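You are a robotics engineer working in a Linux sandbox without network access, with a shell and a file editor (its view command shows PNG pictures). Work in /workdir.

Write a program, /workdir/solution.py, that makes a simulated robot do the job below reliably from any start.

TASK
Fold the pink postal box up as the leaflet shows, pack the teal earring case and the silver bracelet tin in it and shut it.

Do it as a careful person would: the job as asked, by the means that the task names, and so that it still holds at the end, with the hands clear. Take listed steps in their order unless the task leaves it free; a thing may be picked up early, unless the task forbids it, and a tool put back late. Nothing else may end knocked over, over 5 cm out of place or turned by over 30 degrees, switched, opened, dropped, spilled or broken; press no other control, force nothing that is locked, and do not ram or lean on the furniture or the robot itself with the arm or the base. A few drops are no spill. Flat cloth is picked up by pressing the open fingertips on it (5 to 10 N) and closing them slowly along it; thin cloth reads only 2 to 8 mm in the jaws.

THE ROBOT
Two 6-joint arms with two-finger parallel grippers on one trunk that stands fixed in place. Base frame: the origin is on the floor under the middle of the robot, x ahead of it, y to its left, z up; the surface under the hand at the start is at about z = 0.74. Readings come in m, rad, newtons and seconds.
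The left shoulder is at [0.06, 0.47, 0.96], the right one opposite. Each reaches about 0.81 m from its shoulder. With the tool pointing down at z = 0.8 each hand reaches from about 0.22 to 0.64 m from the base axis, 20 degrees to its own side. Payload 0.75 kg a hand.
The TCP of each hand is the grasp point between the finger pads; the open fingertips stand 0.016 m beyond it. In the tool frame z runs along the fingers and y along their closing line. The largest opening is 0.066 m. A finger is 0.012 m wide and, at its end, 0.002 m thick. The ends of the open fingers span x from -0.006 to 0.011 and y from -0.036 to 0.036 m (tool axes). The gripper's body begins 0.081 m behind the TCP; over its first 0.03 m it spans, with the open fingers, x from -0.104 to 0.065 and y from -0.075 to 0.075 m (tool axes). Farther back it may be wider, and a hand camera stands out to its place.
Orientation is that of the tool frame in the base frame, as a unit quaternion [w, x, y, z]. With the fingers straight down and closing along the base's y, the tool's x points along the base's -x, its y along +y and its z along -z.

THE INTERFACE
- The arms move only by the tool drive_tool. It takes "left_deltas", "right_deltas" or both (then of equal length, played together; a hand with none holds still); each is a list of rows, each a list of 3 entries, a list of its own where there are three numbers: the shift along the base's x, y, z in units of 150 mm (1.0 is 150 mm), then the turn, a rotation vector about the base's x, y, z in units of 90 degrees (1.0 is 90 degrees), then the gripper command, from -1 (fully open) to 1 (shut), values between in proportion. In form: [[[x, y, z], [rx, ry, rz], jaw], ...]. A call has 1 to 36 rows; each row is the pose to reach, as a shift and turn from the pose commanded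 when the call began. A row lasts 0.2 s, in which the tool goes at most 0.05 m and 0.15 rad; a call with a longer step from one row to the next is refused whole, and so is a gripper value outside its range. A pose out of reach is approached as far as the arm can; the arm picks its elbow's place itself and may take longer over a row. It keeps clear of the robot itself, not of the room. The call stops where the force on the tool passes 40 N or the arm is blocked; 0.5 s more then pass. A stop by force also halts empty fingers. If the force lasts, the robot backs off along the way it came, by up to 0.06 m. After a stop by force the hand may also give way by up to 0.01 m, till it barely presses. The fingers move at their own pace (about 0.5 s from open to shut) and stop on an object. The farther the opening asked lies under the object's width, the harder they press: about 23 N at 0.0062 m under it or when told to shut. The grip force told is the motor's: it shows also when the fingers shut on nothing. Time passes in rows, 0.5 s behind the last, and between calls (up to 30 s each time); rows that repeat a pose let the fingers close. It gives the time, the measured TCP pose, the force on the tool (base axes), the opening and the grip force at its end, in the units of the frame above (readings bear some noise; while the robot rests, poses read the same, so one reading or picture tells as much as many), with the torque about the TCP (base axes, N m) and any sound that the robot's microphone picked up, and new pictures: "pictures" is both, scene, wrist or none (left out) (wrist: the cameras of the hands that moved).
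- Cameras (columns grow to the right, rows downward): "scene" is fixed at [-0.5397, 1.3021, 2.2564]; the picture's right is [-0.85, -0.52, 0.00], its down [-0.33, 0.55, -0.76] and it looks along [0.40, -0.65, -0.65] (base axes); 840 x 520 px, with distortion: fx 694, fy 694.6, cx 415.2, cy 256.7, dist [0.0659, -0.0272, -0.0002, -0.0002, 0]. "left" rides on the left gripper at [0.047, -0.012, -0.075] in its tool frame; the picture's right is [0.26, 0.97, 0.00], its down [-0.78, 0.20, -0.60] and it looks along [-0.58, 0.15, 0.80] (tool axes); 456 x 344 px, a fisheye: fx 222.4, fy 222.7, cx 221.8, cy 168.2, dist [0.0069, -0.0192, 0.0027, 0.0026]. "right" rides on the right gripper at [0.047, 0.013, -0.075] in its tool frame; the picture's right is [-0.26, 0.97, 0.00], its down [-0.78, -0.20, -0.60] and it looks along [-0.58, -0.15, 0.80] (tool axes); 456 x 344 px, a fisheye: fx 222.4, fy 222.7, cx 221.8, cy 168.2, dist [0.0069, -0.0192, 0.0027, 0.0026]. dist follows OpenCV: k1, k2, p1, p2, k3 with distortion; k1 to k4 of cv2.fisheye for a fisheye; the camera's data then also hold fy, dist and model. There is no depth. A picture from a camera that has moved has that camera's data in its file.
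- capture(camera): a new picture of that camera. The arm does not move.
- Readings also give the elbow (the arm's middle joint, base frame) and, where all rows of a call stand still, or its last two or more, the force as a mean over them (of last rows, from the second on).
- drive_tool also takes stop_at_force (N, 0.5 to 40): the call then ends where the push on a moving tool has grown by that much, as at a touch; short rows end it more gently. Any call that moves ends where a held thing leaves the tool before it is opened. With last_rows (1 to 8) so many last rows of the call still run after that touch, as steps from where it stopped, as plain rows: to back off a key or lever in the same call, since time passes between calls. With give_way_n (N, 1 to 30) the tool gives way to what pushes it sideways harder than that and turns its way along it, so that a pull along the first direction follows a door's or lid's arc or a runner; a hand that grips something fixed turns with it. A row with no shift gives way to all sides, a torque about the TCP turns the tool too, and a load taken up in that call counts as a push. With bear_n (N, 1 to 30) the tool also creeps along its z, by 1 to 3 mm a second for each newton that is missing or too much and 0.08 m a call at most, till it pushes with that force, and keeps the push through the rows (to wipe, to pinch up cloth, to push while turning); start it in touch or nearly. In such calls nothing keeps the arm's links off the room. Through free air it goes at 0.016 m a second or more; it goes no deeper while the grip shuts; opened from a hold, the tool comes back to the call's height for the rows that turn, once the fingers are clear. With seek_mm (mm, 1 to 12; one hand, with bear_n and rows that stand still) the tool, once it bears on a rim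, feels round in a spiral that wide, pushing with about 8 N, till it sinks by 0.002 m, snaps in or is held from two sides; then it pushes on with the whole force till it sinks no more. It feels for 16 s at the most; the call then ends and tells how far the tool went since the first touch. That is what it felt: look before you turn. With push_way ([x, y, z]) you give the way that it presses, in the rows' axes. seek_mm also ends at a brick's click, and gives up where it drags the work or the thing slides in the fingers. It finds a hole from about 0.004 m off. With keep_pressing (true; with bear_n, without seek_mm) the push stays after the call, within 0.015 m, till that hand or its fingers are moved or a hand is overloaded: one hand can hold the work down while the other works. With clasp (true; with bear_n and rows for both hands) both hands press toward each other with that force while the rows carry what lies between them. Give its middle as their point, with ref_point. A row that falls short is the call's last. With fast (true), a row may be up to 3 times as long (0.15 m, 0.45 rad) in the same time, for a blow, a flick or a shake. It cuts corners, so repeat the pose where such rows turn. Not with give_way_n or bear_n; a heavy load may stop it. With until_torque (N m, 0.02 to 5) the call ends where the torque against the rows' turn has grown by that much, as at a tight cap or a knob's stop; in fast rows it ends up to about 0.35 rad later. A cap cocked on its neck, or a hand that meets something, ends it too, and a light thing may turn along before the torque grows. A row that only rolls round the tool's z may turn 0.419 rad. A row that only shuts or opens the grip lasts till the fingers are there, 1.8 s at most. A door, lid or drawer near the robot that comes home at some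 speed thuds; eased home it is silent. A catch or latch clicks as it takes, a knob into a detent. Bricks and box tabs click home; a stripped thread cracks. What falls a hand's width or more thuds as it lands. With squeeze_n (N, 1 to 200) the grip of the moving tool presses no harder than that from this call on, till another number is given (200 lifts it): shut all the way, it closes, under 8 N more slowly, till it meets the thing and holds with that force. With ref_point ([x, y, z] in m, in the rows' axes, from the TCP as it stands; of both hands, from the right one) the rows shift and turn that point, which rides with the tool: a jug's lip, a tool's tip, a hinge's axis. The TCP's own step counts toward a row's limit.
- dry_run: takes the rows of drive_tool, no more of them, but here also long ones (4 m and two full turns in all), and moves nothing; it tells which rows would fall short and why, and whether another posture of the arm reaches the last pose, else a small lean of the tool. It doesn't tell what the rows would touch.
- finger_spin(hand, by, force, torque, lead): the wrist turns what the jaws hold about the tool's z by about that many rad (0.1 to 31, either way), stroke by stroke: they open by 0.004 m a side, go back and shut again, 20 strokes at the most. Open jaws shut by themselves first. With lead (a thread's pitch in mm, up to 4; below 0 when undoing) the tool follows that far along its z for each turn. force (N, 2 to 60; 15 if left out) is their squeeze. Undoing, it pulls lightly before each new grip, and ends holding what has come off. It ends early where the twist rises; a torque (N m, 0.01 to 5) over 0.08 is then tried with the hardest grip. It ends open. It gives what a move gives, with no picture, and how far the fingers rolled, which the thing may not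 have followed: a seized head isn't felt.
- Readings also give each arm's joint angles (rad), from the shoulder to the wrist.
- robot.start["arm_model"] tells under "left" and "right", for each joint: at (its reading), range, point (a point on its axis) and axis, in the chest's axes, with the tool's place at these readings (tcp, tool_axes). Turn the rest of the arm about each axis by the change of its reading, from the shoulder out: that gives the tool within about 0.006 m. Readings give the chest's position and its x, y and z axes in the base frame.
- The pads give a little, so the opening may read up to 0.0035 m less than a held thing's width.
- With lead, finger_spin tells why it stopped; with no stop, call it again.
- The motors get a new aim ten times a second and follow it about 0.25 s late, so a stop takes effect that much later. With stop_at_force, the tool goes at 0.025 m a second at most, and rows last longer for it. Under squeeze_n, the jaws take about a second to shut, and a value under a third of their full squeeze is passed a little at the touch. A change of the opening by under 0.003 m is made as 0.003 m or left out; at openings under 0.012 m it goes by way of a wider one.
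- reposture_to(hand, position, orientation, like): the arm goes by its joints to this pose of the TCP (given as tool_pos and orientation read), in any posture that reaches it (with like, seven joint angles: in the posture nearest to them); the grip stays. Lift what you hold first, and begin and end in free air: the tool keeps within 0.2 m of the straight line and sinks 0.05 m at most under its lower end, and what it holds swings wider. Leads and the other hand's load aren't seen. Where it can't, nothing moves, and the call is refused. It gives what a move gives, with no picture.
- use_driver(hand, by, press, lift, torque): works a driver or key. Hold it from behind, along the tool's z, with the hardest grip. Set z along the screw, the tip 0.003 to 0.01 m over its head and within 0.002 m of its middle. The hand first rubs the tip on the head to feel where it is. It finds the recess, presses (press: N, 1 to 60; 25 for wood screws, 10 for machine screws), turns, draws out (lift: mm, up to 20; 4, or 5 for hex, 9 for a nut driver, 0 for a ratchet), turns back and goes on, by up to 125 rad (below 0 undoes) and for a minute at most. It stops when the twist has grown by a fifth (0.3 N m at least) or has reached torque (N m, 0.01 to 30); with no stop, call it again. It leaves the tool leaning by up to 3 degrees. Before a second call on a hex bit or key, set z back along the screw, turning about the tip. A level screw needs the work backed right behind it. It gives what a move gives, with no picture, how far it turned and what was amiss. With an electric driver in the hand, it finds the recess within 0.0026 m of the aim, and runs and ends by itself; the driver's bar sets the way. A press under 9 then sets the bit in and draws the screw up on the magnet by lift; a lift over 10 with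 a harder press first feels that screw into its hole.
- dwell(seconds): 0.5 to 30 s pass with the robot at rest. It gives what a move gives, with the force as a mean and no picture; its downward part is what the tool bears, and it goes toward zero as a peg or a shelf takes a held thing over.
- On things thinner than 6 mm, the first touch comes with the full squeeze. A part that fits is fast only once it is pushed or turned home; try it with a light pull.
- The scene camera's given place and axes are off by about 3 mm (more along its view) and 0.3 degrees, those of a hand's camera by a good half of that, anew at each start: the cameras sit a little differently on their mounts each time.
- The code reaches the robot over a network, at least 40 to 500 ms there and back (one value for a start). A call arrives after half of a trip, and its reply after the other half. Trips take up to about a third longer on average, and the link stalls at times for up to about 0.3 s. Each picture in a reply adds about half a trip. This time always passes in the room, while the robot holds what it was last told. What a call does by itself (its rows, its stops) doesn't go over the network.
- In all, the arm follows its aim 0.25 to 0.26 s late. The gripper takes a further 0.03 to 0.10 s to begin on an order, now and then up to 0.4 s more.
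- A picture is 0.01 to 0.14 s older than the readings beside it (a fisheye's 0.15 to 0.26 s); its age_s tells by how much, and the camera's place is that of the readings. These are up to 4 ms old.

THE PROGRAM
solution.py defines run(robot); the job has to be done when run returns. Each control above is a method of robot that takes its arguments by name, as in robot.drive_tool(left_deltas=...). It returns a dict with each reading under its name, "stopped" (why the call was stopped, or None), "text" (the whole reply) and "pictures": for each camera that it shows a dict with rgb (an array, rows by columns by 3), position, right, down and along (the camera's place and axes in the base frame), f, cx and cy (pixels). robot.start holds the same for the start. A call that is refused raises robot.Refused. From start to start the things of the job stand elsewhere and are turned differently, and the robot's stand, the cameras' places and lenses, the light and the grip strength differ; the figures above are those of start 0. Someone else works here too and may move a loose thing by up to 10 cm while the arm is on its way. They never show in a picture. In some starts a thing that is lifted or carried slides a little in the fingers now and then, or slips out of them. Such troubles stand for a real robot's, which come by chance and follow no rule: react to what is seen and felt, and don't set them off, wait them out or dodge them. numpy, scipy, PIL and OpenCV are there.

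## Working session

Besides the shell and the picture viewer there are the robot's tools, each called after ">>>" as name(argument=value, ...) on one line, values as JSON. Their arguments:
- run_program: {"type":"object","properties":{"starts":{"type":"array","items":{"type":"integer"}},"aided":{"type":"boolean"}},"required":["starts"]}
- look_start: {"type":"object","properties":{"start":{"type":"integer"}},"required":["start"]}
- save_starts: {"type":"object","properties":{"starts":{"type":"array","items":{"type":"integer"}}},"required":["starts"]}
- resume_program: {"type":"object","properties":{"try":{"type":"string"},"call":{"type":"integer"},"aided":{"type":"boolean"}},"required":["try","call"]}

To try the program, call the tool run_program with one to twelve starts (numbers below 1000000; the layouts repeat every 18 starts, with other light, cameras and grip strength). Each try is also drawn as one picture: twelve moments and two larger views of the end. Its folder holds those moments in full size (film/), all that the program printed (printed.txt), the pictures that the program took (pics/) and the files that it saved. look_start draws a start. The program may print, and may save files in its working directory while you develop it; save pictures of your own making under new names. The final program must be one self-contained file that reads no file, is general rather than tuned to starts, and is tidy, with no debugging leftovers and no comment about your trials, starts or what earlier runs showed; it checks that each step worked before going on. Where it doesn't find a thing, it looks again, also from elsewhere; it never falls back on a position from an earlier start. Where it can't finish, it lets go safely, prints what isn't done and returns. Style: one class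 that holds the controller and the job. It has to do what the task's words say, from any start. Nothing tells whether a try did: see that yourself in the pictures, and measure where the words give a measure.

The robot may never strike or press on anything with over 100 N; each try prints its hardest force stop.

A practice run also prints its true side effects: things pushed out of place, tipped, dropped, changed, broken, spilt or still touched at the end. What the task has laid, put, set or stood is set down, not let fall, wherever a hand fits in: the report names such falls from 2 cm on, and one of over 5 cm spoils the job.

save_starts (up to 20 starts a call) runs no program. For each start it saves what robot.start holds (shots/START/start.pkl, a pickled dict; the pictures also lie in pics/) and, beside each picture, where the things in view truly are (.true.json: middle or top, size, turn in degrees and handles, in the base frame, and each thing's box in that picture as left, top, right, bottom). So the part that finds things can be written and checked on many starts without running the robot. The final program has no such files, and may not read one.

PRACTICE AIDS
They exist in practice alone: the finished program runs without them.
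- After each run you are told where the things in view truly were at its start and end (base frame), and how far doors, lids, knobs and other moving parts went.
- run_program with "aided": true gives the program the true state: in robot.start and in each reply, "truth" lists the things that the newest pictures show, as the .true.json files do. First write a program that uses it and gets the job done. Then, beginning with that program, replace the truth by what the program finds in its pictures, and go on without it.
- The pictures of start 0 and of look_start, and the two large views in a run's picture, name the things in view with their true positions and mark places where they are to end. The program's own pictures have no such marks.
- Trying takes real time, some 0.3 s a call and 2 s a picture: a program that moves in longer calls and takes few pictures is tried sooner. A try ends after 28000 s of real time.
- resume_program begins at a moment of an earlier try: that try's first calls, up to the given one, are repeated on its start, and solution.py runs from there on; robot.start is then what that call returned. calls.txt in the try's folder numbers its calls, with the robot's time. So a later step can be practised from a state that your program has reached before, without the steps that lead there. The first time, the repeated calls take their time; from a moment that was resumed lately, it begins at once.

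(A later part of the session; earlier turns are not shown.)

```bash
cd /workdir; cat src/c_plan.py src/f_job.py src/z_run.py
```

```text
    # ---------------------------------------------------------------- planning

    def balls(self, h, T, width):
        """Middles and radii of the balls that stand for hand and forearm at an array of poses."""
        hand, q = hand_balls(T, width), self.ik(h, T)
        yaw, a = SIDE[h] * q[..., 0], q[..., 1] + BEND
        elbow = self.shoulder[h] + UPPER * np.stack([np.cos(yaw) * np.sin(a), np.sin(yaw) * np.sin(a), np.cos(a)], -1)
        wrist = hand[..., -1:, :]
        forearm = wrist + np.array([[.18], [.36], [.55]]) * (elbow[..., None, :] - wrist)
        return np.concatenate([hand, forearm], -2), np.r_[BALLS[:, 3], .04, .04, .04]

    def room_clearance(self, P, r):
        """Least distance of the balls from the robot's platform and the things that stand about."""
        d = box_distance(P, np.array([-1, -.62, .785]), np.array([.18, .62, .835])) - .012
        for T, low, high in self.blocks.values():
            d = np.minimum(d, box_distance(apply(inv(T), P), low, high))
        return (d - r).min(-1)

    def off_desk(self, P):
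        """How far points lie outside the part of the desk that things were seen to stand on."""
        return np.maximum(0, (P[..., :2] @ self.desk[:, :2].T + self.desk[:, 2]).max(-1))

    def posture_cost(self, q):
        """Zero for easy postures; grows toward full stretch, a straight wrist and the joints' ends."""
        room = (np.minimum(q - self.limits[:, 0], self.limits[:, 1] - q) * [1, 2.5, 1, 1, 1, 1]).min(-1)
        return (np.maximum(0, .95 - q[..., 2]) / .3) ** 4 + (np.maximum(0, .7 - q[..., 4]) / .2) ** 4 \
            + (np.maximum(0, .35 - room) / .15) ** 4

    def task(self, paths, costs, widths, states, touching):
        """Of N paths of K poses (box frame), those that keep clear of the card in its K states.
        Balls nearer to the tip than 'touching' may meet it."""
        far, picks = BALLS[:, 2] < TIP - touching, np.arange(len(paths))
        P, card = hand_balls(paths, widths)[..., far, :], np.ones(len(paths))
        for k, state in enumerate(states):
            card = np.minimum(card, card_clearance(P[picks, k % len(widths)], BALLS[far, 3], {**self.angles, **state}))
            total = costs[picks] + (np.maximum(0, .006 - card) / .005) ** 2
            picks, card, total = (a[total < total.min() + 6] for a in (picks, card, total))
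        return Task(paths[picks], total, widths, picks)

    def holds(self, spots, states=({},)):
        """Ways to press the shut fingers on flat card at spots (x, y in mm, cost)."""
        grid = np.array(list(product(range(len(spots)), (10, 22, 34, 44, 54), range(0, 360, 20), range(0, 360, 45))))
        spot = np.array(spots, float)[grid[:, 0]]
        R = turn(EZ, grid[:, 2]) @ turn(-EY, grid[:, 1]) @ DOWN @ turn(EZ, grid[:, 3])
        T = by_tip(np.c_[spot[:, :2] * MM, np.full(len(spot), CARD)], R)
        return self.task(T[:, None], spot[:, 2] + (grid[:, 1] / 55) ** 2, np.zeros(1), states, .012)

    def stretch(self, h, box, task):
        q = self.ik(h, box @ task.paths)
        return task.costs + self.posture_cost(q).max(1) + 100 * (np.abs(np.diff(q, axis=1)) > 2).any((1, 2))

    def ranked(self, h, box, task):
        """The task's paths that suit hand h, best first, and their costs."""
        cost = self.stretch(h, box, task)
        i = np.argsort(cost)[:900]
        room = self.room_clearance(*self.balls(h, box @ task.paths[i], task.widths)).min(1)
        cost = cost[i] + (np.maximum(0, .02 - room) / .01) ** 2
        return i[np.argsort(cost)], np.sort(cost)

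    def crowding(self, h, T, widths, g, U, width):
        """Cost of hand h's N paths against hand g's M poses."""
        (A, ra), (B, rb) = self.balls(h, T, widths), self.balls(g, U, width)
        return (np.maximum(0, .035 - apart(A.reshape(len(A), -1, 3), np.tile(ra, A.shape[1]), B, rb)) / .01) ** 2

    def choose(self, box, task, partner=None, coupling=None):
        """The best hand and path for a task, with the other hand's path for its part in it."""
        plans = []
        for h in task.hands:
            top, cost = (a[:40] for a in self.ranked(h, box, task))
            if partner is None or cost[0] > 20:
                plans.append(Plan(cost[0], h, top[0], 0))
                continue
            fair, other = (np.r_[a[:40], a[40:700:6]] for a in self.ranked(OTHER[h], box, partner))
            total = cost[:, None] + other + (0 if coupling is None else coupling[top][:, fair]) \
                + self.crowding(h, box @ task.paths[top], task.widths, OTHER[h], box @ partner.paths[fair, -1], partner.widths[-1])
            i, j = np.unravel_index(np.argmin(total), total.shape)
            plans.append(Plan(total[i, j], h, top[i], fair[j]))
        return min(plans)

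    def places(self, task, partner):
        """Where the box can be slid to, as steps (x, y, yaw), and what it costs to do the task there."""
        turns = np.radians(np.arange(-72, 73, 12)) if self.handles() else [0.]
        steps = np.array(list(product(np.arange(-.18, .19, .02), np.arange(-.3, .31, .03), turns)))
        rim = np.concatenate([apply(f, o) for f, o in zip(panel_frames(self.angles).values(), FINE_OUTLINES)])[::2]
        borne = np.array([[0, 0, 0], [0, .06, 0]] + [apply(t.paths[0, 0], EZ * TIP) for t in [partner] if t])
        cost = 1.5 + np.hypot(*steps[:, :2].T) / .2 + np.abs(steps[:, 2]) / 1.2
        cost += (self.off_desk(apply(slid(self.box, steps), borne)) / np.where(borne[:, 2] < .01, .012, 1)).max(1) ** 2
        steps, cost = steps[cost < 6], cost[cost < 6]
        least = min(.015, self.room_clearance(apply(self.box, rim), 0) - .002)
        for share in (1, .7, .4, .15):
            clear = self.room_clearance(apply(slid(self.box, steps * share), rim), 0) > (.015 if share == 1 else least)
            steps, cost = steps[clear], cost[clear]
        return steps, cost

    def better_place(self, limit, task, partner, coupling):
        """A step of the box after which the task costs less than the limit, the step counted."""
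        steps, way = self.places(task, partner)
        boxes, best = slid(self.box, steps), None
        few = [Task(t.paths[i], t.costs[i], t.widths, i) for t in (task, partner) if t
               for i in [np.arange(len(t.costs))[::len(t.costs) // (250 // len(t.widths)) + 1]]]
        guess = np.array([min(sum(self.stretch(g, box, t).min() for g, t in zip((h, OTHER[h]), few)) for h in task.hands) for box in boxes])
        excess = np.zeros(len(steps))
        for _ in range(min(20, len(steps))):
            i = np.argmin(guess + way + excess)
            if guess[i] + way[i] + excess[i] > limit + .5:
                break
            cost = self.choose(boxes[i], task, partner, coupling).cost
            if cost + way[i] < limit and self.choose(self.box, self.carrying(steps[i])).cost < 6:
                limit, best = cost + way[i], steps[i]
            excess = np.maximum(excess, min(cost - guess[i], 6) * np.exp(-(((steps - steps[i]) / [.05, .07, .3]) ** 2).sum(1)))
            excess[i] = np.inf
        return best

    def arrange(self, task, partner=None, coupling=None):
        """Plan a task; first slide the box to where the hands get at it well."""
        plan = self.choose(self.box, task, partner, coupling)
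        for _ in range(4):
            step = self.better_place(min(plan.cost, 14), task, partner, coupling) if plan.cost > 3 else None
            if step is None:
                break
            self.slide(step)
            plan = self.choose(self.box, task, partner, coupling)
        self.note('plan', plan)
        if plan.cost > 12:
            raise Stuck('no way for the hands to get at the box')
        return plan

    def route(self, h, goal, width=None):
        """Steps through free air to a posture, round the box and the other arm."""
        here, widest, g = self.aim[h], max(self.width[h], width or 0), OTHER[h]
        B, rb = self.balls(g, self.true_pose(g, self.aim[g])[None], self.width[g])

        def drawn(q, up, back):
            A = self.fk(h, q)
            return self.ik(h, pose(A[:3, 3] + EZ * up + back * unit((self.shoulder[h] - A[:3, 3]) * [1, 1, 0]), A[:3, :3]))

        best = (np.inf,)
        for extra, via in enumerate([[]] + [[drawn(here, *d), drawn(goal, *d)] for d in ((.05, .03), (.1, .12), (.16, .05))]
                                    + [[drawn(here, .1, .03), PARK, drawn(goal, .1, .03)]]):
            steps = self.swing(h, via + [goal], width)
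            qs = np.array([step[0] for step in steps])
            P, r = self.balls(h, np.array([self.true_pose(h, q) for q in qs]), widest)
            d = np.array([self.room_clearance(P, r), card_clearance(apply(inv(self.box), P), r, self.angles) - .03 * bool(self.load),
                          apart(P, r, B, rb)[:, 0] - .01])
            lack = np.minimum(np.minimum(d[:, 0], d[:, -1]), .025) - d.min(1)
            cost = .2 * extra + (max(0, lack.max()) / .008) ** 2 + 10 * (qs[:, 4].min() < .35)
            if cost < best[0]:
                best = cost, steps
            if best[0] < .2 * extra + .2:
                break
        self.note('route', best[0])
        return best[1]

    def travel(self, h, T, width=None, **options):
        self.let_go(h)
        g = OTHER[h]
        if not self.push[g].any() and self.crowding(h, T[None, None], self.width[h], g, self.tool(g)[None], self.width[g])[0, 0] > .3:
            self.park(g)
        return self.play({h: self.route(h, self.solve(h, T), width)}, **options)

    def park(self, h):
        self.let_go(h)
        if np.abs(self.aim[h] - PARK).max() > .1:
            self.play({h: self.route(h, PARK)})

    def let_go(self, h):
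        if self.held[h]:
            self.held[h] = False
            T = self.true_pose(h, self.aim[h])
            self.follow(h, [(raised(T, up), 0., np.zeros(3)) for up in (.002, .012, .08)], rest=0)

    def hold(self, h, U, force):
        """Press the box on the table with the shut fingers, at a pose in the box frame."""
        self.travel(h, raised(self.box @ U, .08), 0., pictures='wrist')
        self.look(h)
        T = self.box @ U
        self.move(h, raised(T, .008))
        self.settle(h, 2 * MM)
        self.follow(h, [(T, 0., np.zeros(3))] * 2 + [(T, 0., -force * EZ)], .03, 3)
        self.held[h] = True

    # ---------------------------------------------------------------- the job

    def recover(self):
        """After a stop: make the commands known again and draw both hands back from the card."""
        for h in HANDS:
            self.held[h] = False
            self.sync(h, self.ik(h, self.reading(h)))
        for h in sorted(HANDS, key=lambda h: -self.tool(h)[2, 3]):
            T = self.tool(h)
            if self.load and self.load.hand == h:
                self.put_back()
            elif T[2, 3] < TABLE + .2:
                width = max(self.now[h + '_grip_width'], .015)
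                self.follow(h, [(U, width, np.zeros(3)) for U in (T, T, raised(T @ pose(-.04 * EZ), .01), raised(T @ pose(-.06 * EZ), .06))])

    def attempt(self, what, action):
        """Whether an action ran to its end; if not, the hands are free again."""
        try:
            action()
            return True
        except Stuck as trouble:
            print(f'{what}: {trouble}')
        for _ in range(3):
            try:
                self.recover()
                return False
            except Stuck as trouble:
                print(f'drawing back: {trouble}')
        raise Stuck('the hands do not come free')

    def achieve(self, what, done, action, tries=5):
        """Do a step, and do it again until it is seen to have worked."""
        for _ in range(tries):
            if done():
                return
            self.note('step', what)
            self.former = dict(self.angles)
            self.attempt(what, action)
            if not any(self.attempt('looking at the box', self.inspect) for _ in range(3)):
                raise Stuck('the box cannot be made out')
        if not done():
            raise Stuck(f'{what} did not work')

    def steps(self):
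        """The leaflet's steps: what is to be done, the test of it, and the action."""
        def reaches(least, *names):
            return lambda: sum(self.angles[name] for name in names) >= least

        far = sorted(((1, '+'), (-1, '-')), key=lambda side: -side[0] * self.box[0, 0])
        for k, mark in far:
            spots = [(-k * x, y, 0) for x in (5, 30, 55) for y in (-40, -20, 0, 20, 40)]
            yield 'raising a side', reaches(84.5, 'side' + mark), \
                partial(self.fold_flap, ['side' + mark], (-40, -20, 0, 20, 40), spots, 89, 153)
        for (_, mark), (ear, least, goal, first) in product(far[::-1], (('back ear', 82, 90, 163), ('front ear', 78, 85, 155))):
            yield 'turning an ear in', reaches(least, ear + mark), partial(self.fold_ear, ear + mark, goal, first)
        yield 'creasing the inner wall', reaches(80, 'top', 'inner'), \
            partial(self.fold_flap, ['top', 'inner'], (-8, 0, 8), FLOOR_BACK, 92, 168)
        yield 'raising the front wall', reaches(35, 'front'), self.raise_front
        rolled = reaches(255, 'front', 'top', 'inner')
        yield 'locking the inner wall', lambda: rolled() and self.clicks > 1, lambda: self.lock_front() if rolled() else self.roll_front()
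        for k, mark in far:
            spots = [(-k * x, y, 0) for x in (-10, 20, 50) for y in (140, 160, 180, 200, 220)]
            yield 'raising a wing', reaches(88, 'wing' + mark), partial(self.fold_flap, ['wing' + mark], [20 * k], spots, 95, 167)
        spots = [(x, y, 0) for x in (-30, 0, 30) for y in (135, 150, 165)]
        yield 'raising the flap', reaches(42, 'flap'), partial(self.fold_flap, ['flap'], (-30, -15, 0, 15, 30), spots, 52, 104)
        yield 'raising the back wall', reaches(15, 'back'), self.raise_back
        for name in ITEMS:
            yield 'packing the ' + name, partial(self.packed.__contains__, name), partial(self.pack, name)
        yield 'shutting the lid', reaches(174, 'back', 'lid'), lambda: self.press_lid() if reaches(160, 'back', 'lid')() else self.shut()

    def work(self):
        undone = [('finding the blank',), ('folding, packing and shutting the box',)]
        try:
            self.survey()
            undone = list(self.steps())
            while undone:
                self.achieve(*undone[0])
                del undone[0]
            print('The box is folded, packed and shut.')
        except Stuck as trouble:
            print(f'Given up: {trouble}. Not done:', ', '.join(step[0] for step in undone))
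        for clear in [self.recover] * bool(undone) + [partial(self.park, h) for h in HANDS]:
            try:
                clear()
            except Stuck as trouble:
                print(f'drawing back: {trouble}')


def run(robot):
    BoxPacker(robot).work()
```

```bash
cd /workdir; cat src/e_look.py src/e_pack.py
```

```text
    # ---------------------------------------------------------------- seeing

    def camera(self, h, q, c=None):
        c = self.calib[h] if c is None else c
        return self.true_pose(h, q, c) @ self.mount[h] @ nudge(c[14:])

    def view(self, h):
        """What hand h's camera shows now, with the robot masked out."""
        pic = (self.now.get('pictures') or {}).get(h) or self.call('capture', camera=h)['pictures'][h]
        q, g = self.ik(h, camera_pose(pic) @ inv(self.mount[h])), OTHER[h]
        view = View(pic, self.camera(h, q), h, q)
        fingers = [apply(self.true_pose(h, q), (FINGER + EY * self.now[h + '_grip_width'] / 2) * [1, k, 1]) for k in (1, -1)]
        view.hide_robot(fingers, *self.balls(g, self.tool(g), self.now[g + '_grip_width']))
        return view

    @staticmethod
    def match_box(views, angles, middle, span, yaws, cell):
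        pieces = [apply(f, o) for f, o in zip(panel_frames(angles).values(), FINE_OUTLINES)]
        return match(views, [(lambda view: view.card, TABLE, pieces)], middle, span, yaws, cell, .03,
                     views[0].T[:3, 3] - [*middle, TABLE])

    def match_near(self, view, angles, span, turns):
        return self.match_box([view], angles, self.box[:2, 3], span, heading(self.box) + np.radians(np.linspace(-turns, turns, 17)), .004)[0]

    @staticmethod
    def match_leaflet(views):
        """The leaflet is known by its rows of pink drawings and its foot, whose middle is its place."""
        rows = ((.045, (-.1, .1), .07), (.135, (-.15, -.05, .05, .15), .055), (.215, (-.15, -.05, .05, .15), .055))
        layers = [(lambda view: view.card, TABLE + v * np.cos(LEAFLET_LEAN),
                   [oblong(u, v * np.sin(LEAFLET_LEAN), size, .035) for u in us]) for v, us, size in rows]
        layers.append((lambda view: -2 * view.wood, TABLE, [oblong(0, .03, LEAFLET[0], .06)]))
        return match(views, layers, (.55, 0), (.4, .65), np.radians(np.arange(-180, 0, 3)), .007, .025)

    @staticmethod
    def match_pad(views):
        layers = [(quality, TABLE + PAD[2], [oblong(0, 0, *PAD[:2])])
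                  for quality in (lambda view: np.where(view.dark, 1, -view.wood), lambda view: view.teal)]
        return match(views, layers, (.55, 0), (.33, .65), np.radians(np.arange(0, 180, 4)), .005, .025)

    def survey(self):
        """Find the blank, the leaflet and the pad, and learn the arms' errors from views of the blank."""
        for h in HANDS:
            T = self.reading(h)
            self.sync(h, self.ik(h, raised(T, max(0, 1.08 - T[2, 3]))))
        views = []
        for gazes in (((.3, .22, 20, 28), (.28, .19, 0, 0), (.3, .42, -25, 20), (.3, .42, 0, 0)),
                      ((.36, .45, 40, 10), (.4, .3, -50, 0), (.22, .25, -10, -8), (.3, .42, -10, 35))):
            for x, y, yaw, tilt in gazes:
                aims = {h: pose((x, -SIDE[h] * y, 1.1), turn(EZ, -SIDE[h] * yaw) @ turn(-EY, tilt) @ DOWN) for h in HANDS}
                self.play({h: self.swing(h, [self.ik(h, T)], OPEN) for h, T in aims.items()}, pictures='wrist')
                views += [self.view(h) for h in HANDS]
            self.box, contrast = self.match_box(views, self.angles, (.45, 0), (.3, .55), np.radians(np.arange(0, 360, 5)), .008)
            if contrast > .5 and self.match_pad(views)[1] > .25 and self.match_leaflet(views)[1] > .25:
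                break
        if contrast < .3:
            raise Stuck('the blank is not to be seen')
        self.calibrate([sighting for view in views for sighting in self.sight(view, .006)])
        self.mark_out(views, .035)
        for view in views[-2:]:
            self.lens[view.hand], view.cover = view, view.hidden
        self.study()
        self.mark_out(views, .008)

    def mark_out(self, views, margin):
        """Note what the hands and the box must keep off, and what is known to be desk."""
        for view in views:
            view.T = self.camera(view.hand, view.q)
        (self.pad, _), (leaflet, contrast) = self.match_pad(views), self.match_leaflet(views)
        self.note('marks', self.pad, _, leaflet, contrast)
        self.blocks['pad'] = self.pad, -np.r_[PAD[:2], 0] / 2 - margin / 2, np.r_[PAD[:2], .054] / 2 + margin / 2
        corners = [apply(self.box, oblong(0, 0, .19, .14)), apply(self.box, np.outer((-.13, .17), EY)), apply(self.pad, oblong(0, 0, *PAD[:2]))]
        if contrast > .2:
            half = LEAFLET[0] / 2
            self.blocks['leaflet'] = leaflet @ pose(R=rot(-EX * LEAFLET_LEAN)), \
                np.array([-half, 0, 0]) - margin, np.array([half, .17, LEAFLET[1]]) + margin
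            corners.append(apply(leaflet, oblong(0, .05, 2 * half, .1)))
        self.desk = ConvexHull(np.concatenate(corners)[:, :2]).equations

    def viewpoints(self, target, distances):
        """Hand poses (box frame) whose camera has the target in the clear part of its picture."""
        tilt, azimuth, roll, distance = np.array(list(product((5, 20, 35, 50), range(0, 360, 30), range(0, 360, 30), distances))).T
        R = turn(EZ, azimuth) @ turn(EY, tilt) @ DOWN @ turn(EZ, roll)
        T = pose(target - R @ unit([-.35, 0, 1]) * distance[:, None], R)
        return self.task(np.stack([T, raised(T, -.03)], 1), np.zeros(len(T)), np.full(2, OPEN), [{}, {}], 0)

    def study(self):
        """Calibrate on close views of the flat blank from postures that differ much; it must lie still meanwhile."""
        for _ in range(3):
            sightings, spots = [], self.viewpoints(np.array([0, .03, 0]), (.13, .16, .2))
            for h in HANDS:
                self.park(OTHER[h])
                i, cost = self.ranked(h, self.box, spots)
                poses = self.box @ spots.paths[i[cost < cost[0] + 1], 0]
                q, chosen = self.ik(h, poses) * [2, 2, 2, 1, 1, .5], [0]
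                for _ in range(6):
                    chosen.append(np.linalg.norm(q[:, None] - q[chosen], axis=2).min(1).argmax())
                for k in sorted(chosen, key=lambda k: q[k, 5]):
                    self.travel(h, poses[k], OPEN, pictures='wrist')
                    sightings += self.sight(self.view(h), .004)
            if sightings:
                view, seen, _ = max(sightings[:4], key=lambda sighting: np.linalg.det(sighting[2]))
                self.travel(view.hand, self.true_pose(view.hand, view.q), OPEN, pictures='wrist')
                again = self.sight(self.view(view.hand), .004)
                shift = [gap(v.T @ inv(s), view.T @ inv(seen))[:2] for v, s, _ in again]
                self.note('still', shift, [s[0].hand[0] for s in sightings])
                if again and np.linalg.norm(shift) < .005:
                    return self.calibrate(sightings)
            for h in HANDS:
                self.park(h)
            self.box = self.match_box([self.view(h) for h in HANDS], self.angles, self.box[:2, 3], .15,
                                      heading(self.box) + np.radians(np.arange(-45, 46, 3)), .006)[0]
        raise Stuck('the blank cannot be measured')

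    def sight(self, view, off):
        """Where the flat blank shows a view's camera to have stood (box frame), and the weight of that."""
        doubt = np.r_[[1e-5] * (len(NAMES) + 2), [off] * 3, [6 * off] * 3]
        fit = max((fit_box([view], box, self.angles, doubt) for box in (self.box, self.match_near(view, self.angles, .05, 9))),
                  key=lambda fit: fit.score)
        self.note('sight', view, fit)
        if fit.share < .6 or fit.count < 40:
            return []
        seen = inv(fit.box) @ fit.cameras[0]
        floor = np.array([.0007] * 3 + [.002] * 3) * max(1, seen[2, 3] / .25) ** 2
        spread = np.linalg.inv(fit.info[-6:, -6:] - .99 * np.diag(doubt[-6:] ** -2)) + np.diag(floor ** 2)
        return [(view, seen, np.linalg.inv(np.linalg.cholesky(spread)))]

    def calibrate(self, sightings):
        """Fit the errors of both arms, and the blank's place, to the sightings of this and of earlier places."""
        self.sightings.append((self.box, sightings))
        scale = np.r_[CALIB_DOUBT, CALIB_DOUBT, [.05, .05, .2] * len(self.sightings)]

        def unpack(x):
            steps = (x * scale)[40:].reshape(-1, 3)
            return dict(zip(HANDS, (x * scale)[:40].reshape(2, 20))), [slid(box, s) for (box, _), s in zip(self.sightings, steps)]

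        def errors(x):
            calib, boxes = unpack(x)
            return np.concatenate([x] + [weight @ gap(self.camera(view.hand, view.q, calib[view.hand]), box @ seen)
                                         for box, (_, group) in zip(boxes, self.sightings) for view, seen, weight in group])

        fit = least_squares(errors, np.zeros(len(scale)), loss='soft_l1', f_scale=2, max_nfev=12)
        self.calib, boxes = unpack(fit.x)
        self.box = boxes[-1]
        self.note('calib', fit.fun[len(scale):])

    def doubt(self, slack, loose, views=0):
        """How far the box's place, its angles and the cameras may be off."""
        angles = [12 if name in loose else 2 if self.angles[name] and name not in self.locked else .01 for name in LINKS]
        return np.r_[slack, slack, 6 * slack, np.radians(angles), ([.0015] * 3 + [.007] * 3) * views]

    @staticmethod
    def try_angles(views, best, name, low, high, doubt):
        for guess in np.linspace(low, high, int((high - low) / 20) + 2):
            if abs(guess - best.angles[name]) > 12:
                best = max(best, fit_box(views, best.box, {**best.angles, name: guess}, doubt), key=lambda fit: fit.score)
        return best

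    def estimate(self, views, box, angles, slack, wary=False):
        """The box's pose and angles that fit the views best. Loose creases are tried over their whole range;
        so are, if wary, those that move a panel whose edges do not show where they should."""
        doubt = self.doubt(slack, self.loose, len(views))
        best = fit_box(views, box, angles, doubt)
        for name, (low, high) in self.loose.items():
            best = self.try_angles(views, best, name, low, high, doubt)
        for name in LINKS if wary and best.share > .5 else ():
            moved = [panel for panel in best.misfits if name in lineage(panel)]
            if moved and name not in self.locked:
                fit = self.try_angles(views, best, name, -30 * ('ear' in name), 100, self.doubt(slack, [name, *moved, *self.loose], len(views)))
                self.note('wary', name, round(fit.score - best.score), round(fit.angles[name]))
                best = fit if fit.score > best.score + 12 else best
        rolled = best.angles['top'] + best.angles['inner']       # two creases too close to be told apart
        best.angles.update(top=min(rolled, 90), inner=max(rolled - 90, 0))
        return best

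    def look(self, h, slack=.004):
        """Take the box's pose as hand h sees it; that cancels what is left of the arm's error."""
        view = self.view(h)
        fit = self.estimate([view], self.box, self.angles, slack)
        self.note('look', [view], fit)
        if fit.share < .45 and fit.count > 10 * fit.share:
            raise Stuck('the box is not where it was')
        self.box = view.T @ inv(fit.cameras[0]) @ fit.box
        self.angles.update({name: fit.angles[name] for name in self.loose})

    def overlook(self, distances, hands):
        """Views of the hands from where the box's place and its loose creases show best."""
        frames, known = box_frames(self.box, self.angles), np.diag(self.doubt(.002, self.loose) ** -2.)
        middles = {name: apply(f, o.mean(0)) for name, f, o in zip(NAMES, frames, FINE_OUTLINES)}
        spots = self.viewpoints(apply(inv(self.box), np.mean([middles[name] for name in ['floor', *self.loose]], 0)), distances)
        for h in hands:
            self.let_go(h)
        order = sorted(hands, key=lambda h: self.tool(h)[2, 3])
        for h in order:
            i, cost = (a[:500:8] for a in self.ranked(h, self.box, spots))
            poses, infos = self.box @ spots.paths[i, 0], []
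            if h == order[-1]:
                cost = cost + 4 * self.crowding(h, poses[:, None], OPEN, OTHER[h], self.tool(OTHER[h])[None], OPEN)[:, 0]
            for T in poses:
                *_, ends, J, _ = self.lens[h].slopes(frames, T @ self.mount[h])
                infos.append(known + (J.T * np.where(ends, .1, .03)) @ J)
            k = np.argmax(np.linalg.slogdet(infos)[1] - 3 * cost - .4 * np.abs(self.ik(h, poses) - self.aim[h]).max(1))
            self.travel(h, poses[k], OPEN)
            known = infos[k]
        return [self.view(h) for h in hands]

    def inspect(self, slack=.008, hands=HANDS):
        """Measure the box's place and angles afresh; look again from farther off where it does not show as thought."""
        for distances in ((.16, .21), (.26, .31), (.2, .36)):
            views = self.overlook(distances, hands)
            fit = self.estimate(views, self.box, self.angles, slack, True)
            if fit.share < .7:
                fit = max([fit] + [self.estimate(views, self.match_near(view, angles, .13, 40), angles, .01, True)
                                   for view in views for angles in (self.angles, self.former)], key=lambda fit: fit.score)
            self.note('inspect', views, fit)
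            if fit.share > .4:
                self.box, self.angles = fit.box, {name: a if abs(a) > 2.5 else 0. for name, a in fit.angles.items()}
            if fit.share > .6:
                self.loose = {}
                return
        raise Stuck('the box cannot be made out')

    # ---------------------------------------------------------------- packing

    def ground(self, P):
        """Height of what lies under points: the box's floor, the pad or the desk."""
        on = [(np.abs(apply(inv(T), P))[..., :2] < half).all(-1)
              for T, half in ((self.box, (.085, .06)), (self.pad, np.divide(PAD[:2], 2)))]
        return TABLE + np.select(on, (CARD, PAD[2]), 0)

    def locate(self, name, view, span):
        """Take an item's pose from a view, if it shows there."""
        (yaws, looks), T = ITEMS[name], self.items.get(name, self.pad)
        for reach, cell in ((span, .002), (.014, .0008)):
            top = self.ground(T[:3, 3]) + ITEM_HEIGHT
            T, contrast = match([view], [(quality, top, pieces) for quality, pieces in looks], T[:2, 3], reach,
                                np.radians(yaws), cell, .004)
        self.note('locate', name, view, T, contrast)
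        if contrast > .35:
            self.items[name] = raised(T, self.ground(T[:3, 3]) - TABLE)
            self.blocks[name] = self.items[name], -np.r_[ITEM_WIDTH, ITEM_WIDTH, 0] / 2, np.r_[ITEM_WIDTH / 2, ITEM_WIDTH / 2, ITEM_HEIGHT]
        return contrast > .35

    def find(self, name):
        """Look for an item where it was last, then round that place from farther off."""
        last = self.items.get(name, self.pad)[:3, 3]
        for distance, offset in [(.22, 0), (.32, 0)] + [(.28, reach * way) for reach in (.09, .2) for way in CIRCLE[::6]]:
            spots = self.viewpoints(apply(inv(self.box), last + offset), (distance,))
            slant = np.linalg.norm(apply(self.box @ spots.paths[:, 0], self.mount['left'][:3, 3])[:, 0, :2] - (last + offset)[:2], axis=1)
            plan = self.choose(self.box, spots._replace(costs=spots.costs + (3 * slant / distance) ** 2))
            if plan.cost < 12:
                self.travel(plan.hand, self.box @ spots.paths[plan.path, 0], OPEN, pictures='wrist')
                view = self.view(plan.hand)
                if {other: self.locate(other, view, .3) for other in ITEMS if other not in self.packed}[name]:
                    return
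        raise Stuck(f'the {name} is not to be seen')

    def handling(self, places, grips, costs, touching):
        """Task of coming down with each of the grips on each of the places (item poses in the box frame)."""
        T = (places[:, None] @ grips).reshape(-1, 4, 4)
        return self.task(np.stack([raised(T, .07), T], 1), costs.ravel(), np.full(2, OPEN), [{}, {}], touching)

    def free_spots(self, h, name):
        """Item poses on the desk or the pad, near an item and nearer to hand h, and their costs."""
        P = self.items[name][:3, 3] + np.array(list(product(*[np.arange(-.24, .25, .02)] * 2, [0])))
        rim = P[:, None] + .04 * CIRCLE
        P[:, 2] = self.ground(P)
        free = (self.off_desk(rim) == 0).all(1) & (self.ground(rim) == P[:, 2:]).all(1) \
            & (self.room_clearance(rim + .02 * EZ, 0) > .005) & (np.abs(apply(inv(self.box), P) - .1 * EY)[:, :2] > (.14, .22)).any(1)
        P = P[free]
        cost = (np.maximum(0, np.linalg.norm((P - self.shoulder[h])[:, :2], axis=1) - .5) / .07) ** 2
        P, cost = P[np.argsort(cost)[:12]], np.sort(cost)[:12]
        return pose(P[:, None], turn(EZ, np.arange(0, 360, 30))).reshape(-1, 4, 4), np.repeat(cost, 12)

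    def pack(self, name):
        """Set an item down on the box's floor; one that can only be gripped aslant is first fetched nearer."""
        self.blocks.pop('pad', None)
        self.find(name)
        del self.blocks[name]
        lean, ramp = np.array(list(product(range(-50, 51, 10), (0, -7, 7)))).T
        grips = by_tip(EZ * (3 + np.abs(ramp[:, None]) / 2) * MM, turn(EX, ramp) @ DOWN @ turn(EY, lean))
        turns = pose(R=turn(EZ, np.arange(0, 360, 90 if len(ITEMS[name][0]) > 1 else 15)))
        slant = (lean / 40) ** 2 + (ramp / 5) ** 2
        take = self.handling(inv(self.box) @ self.items[name] @ turns, grips, np.zeros((len(turns), len(grips))), .02)
        h = self.choose(self.box, take).hand
        effort = np.full((len(turns), len(grips)), 99.)
        order, cost = self.ranked(h, self.box, take)
        effort.flat[take.picks[order]] = cost
        taken = [T[0, 3] for T in self.packed.values()]
        places = np.array([pose((x, .003, CARD), turn(EZ, yaw)) for yaw in (0, 180)
                           for x in ([np.clip(-np.sign(taken[0]) * .072 + taken[0], -.046, .046)] if taken else (-.036, .036))])
        put = self.handling(places, grips, np.tile(effort.min(0) + slant, (len(places), 1)), .02)._replace(hands=[h])
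        direct = put.costs.min() < 3
        if direct:
            plan = self.arrange(put)
        else:
            places, costs = self.free_spots(h, name)
            if not len(places):
                raise Stuck(f'no room to fetch the {name} to')
            put = self.handling(inv(self.box) @ places, grips, costs[:, None] + effort.min(0) + slant, .02)._replace(hands=[h])
            plan = self.choose(self.box, put)
        k = put.picks[plan.path] % len(grips)
        self.note('pack', h, direct, lean[k], ramp[k], effort.min(0)[k], plan.cost)
        if plan.cost > 20:
            raise Stuck(f'the {name} is out of reach')
        self.park(OTHER[h])
        self.take(h, name, turns[effort[:, k].argmin()] @ grips[k])
        if direct:
            self.travel(h, self.box @ raised(put.paths[plan.path, 1], .1), pictures='wrist')
            self.look(h)
        self.set_down(h, self.box @ put.paths[plan.path, 1])
        if self.locate(name, self.view(h), .03):
            T = inv(self.box) @ self.items[name]
            if (np.abs(T[:2, 3] - (0, .004)) < (.05, .02)).all():
                self.packed[name] = T
                del self.blocks[name]

    def take(self, h, name, grip):
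        """Look at an item from just above it, grip it and lift it."""
        before = self.items[name]
        self.travel(h, raised(before @ grip, .07), OPEN, pictures='wrist')
        seen = self.locate(name, self.view(h), .05)
        self.blocks.pop(name, None)
        off = gap(self.items[name], before)
        off[5] = (off[5] + np.pi / 4) % (np.pi / 2) - np.pi / 4
        if not seen or np.linalg.norm(off[:2]) > .02 or abs(off[5]) > .25:
            raise Stuck(f'the {name} is not where it was')
        T = shifted(before, off) @ grip
        self.move(h, raised(T, .025))
        self.settle(h)
        self.move(h, T, .04)
        self.settle(h, 2 * MM, 1)
        self.move(h, T, .3, 0., rest=5)
        self.show('grip', h)
        if abs(self.now[h + '_grip_width'] - ITEM_WIDTH) > .008:
            raise Stuck(f'the {name} is not in the fingers')
        self.load = Load(h, name, T, grip)
        self.move(h, raised(T, .04))

    def set_down(self, h, T):
        self.travel(h, raised(T, .1 if self.ground(T[:3, 3]) == TABLE + CARD else .04))
        self.move(h, raised(T, .012))
        self.settle(h)
        if self.now[h + '_grip_width'] < ITEM_WIDTH - .012:
            raise Stuck(f'the {self.load.name} has slipped out')
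        self.move(h, T, .02, push=(0, 0, -3))
        self.show('down', h)
        self.items[self.load.name], self.load = T @ inv(self.load.grip), None
        self.move(h, T, .3, self.now[h + '_grip_width'] + .008, rest=4)
        self.move(h, raised(T, .11), pictures='wrist')

    def put_back(self):
        """Set what a hand still holds down where it was taken; what has fallen is sought under the hand."""
        h, name, source, grip = self.load
        if self.now[h + '_grip_width'] > ITEM_WIDTH - .012:
            self.move(h, raised(self.tool(h), .03), width=0.)
            self.set_down(h, source)
        else:
            self.items[name], self.load = slid(self.tool(h) @ inv(grip)), None
            self.move(h, raised(self.tool(h), .08), width=OPEN)
```

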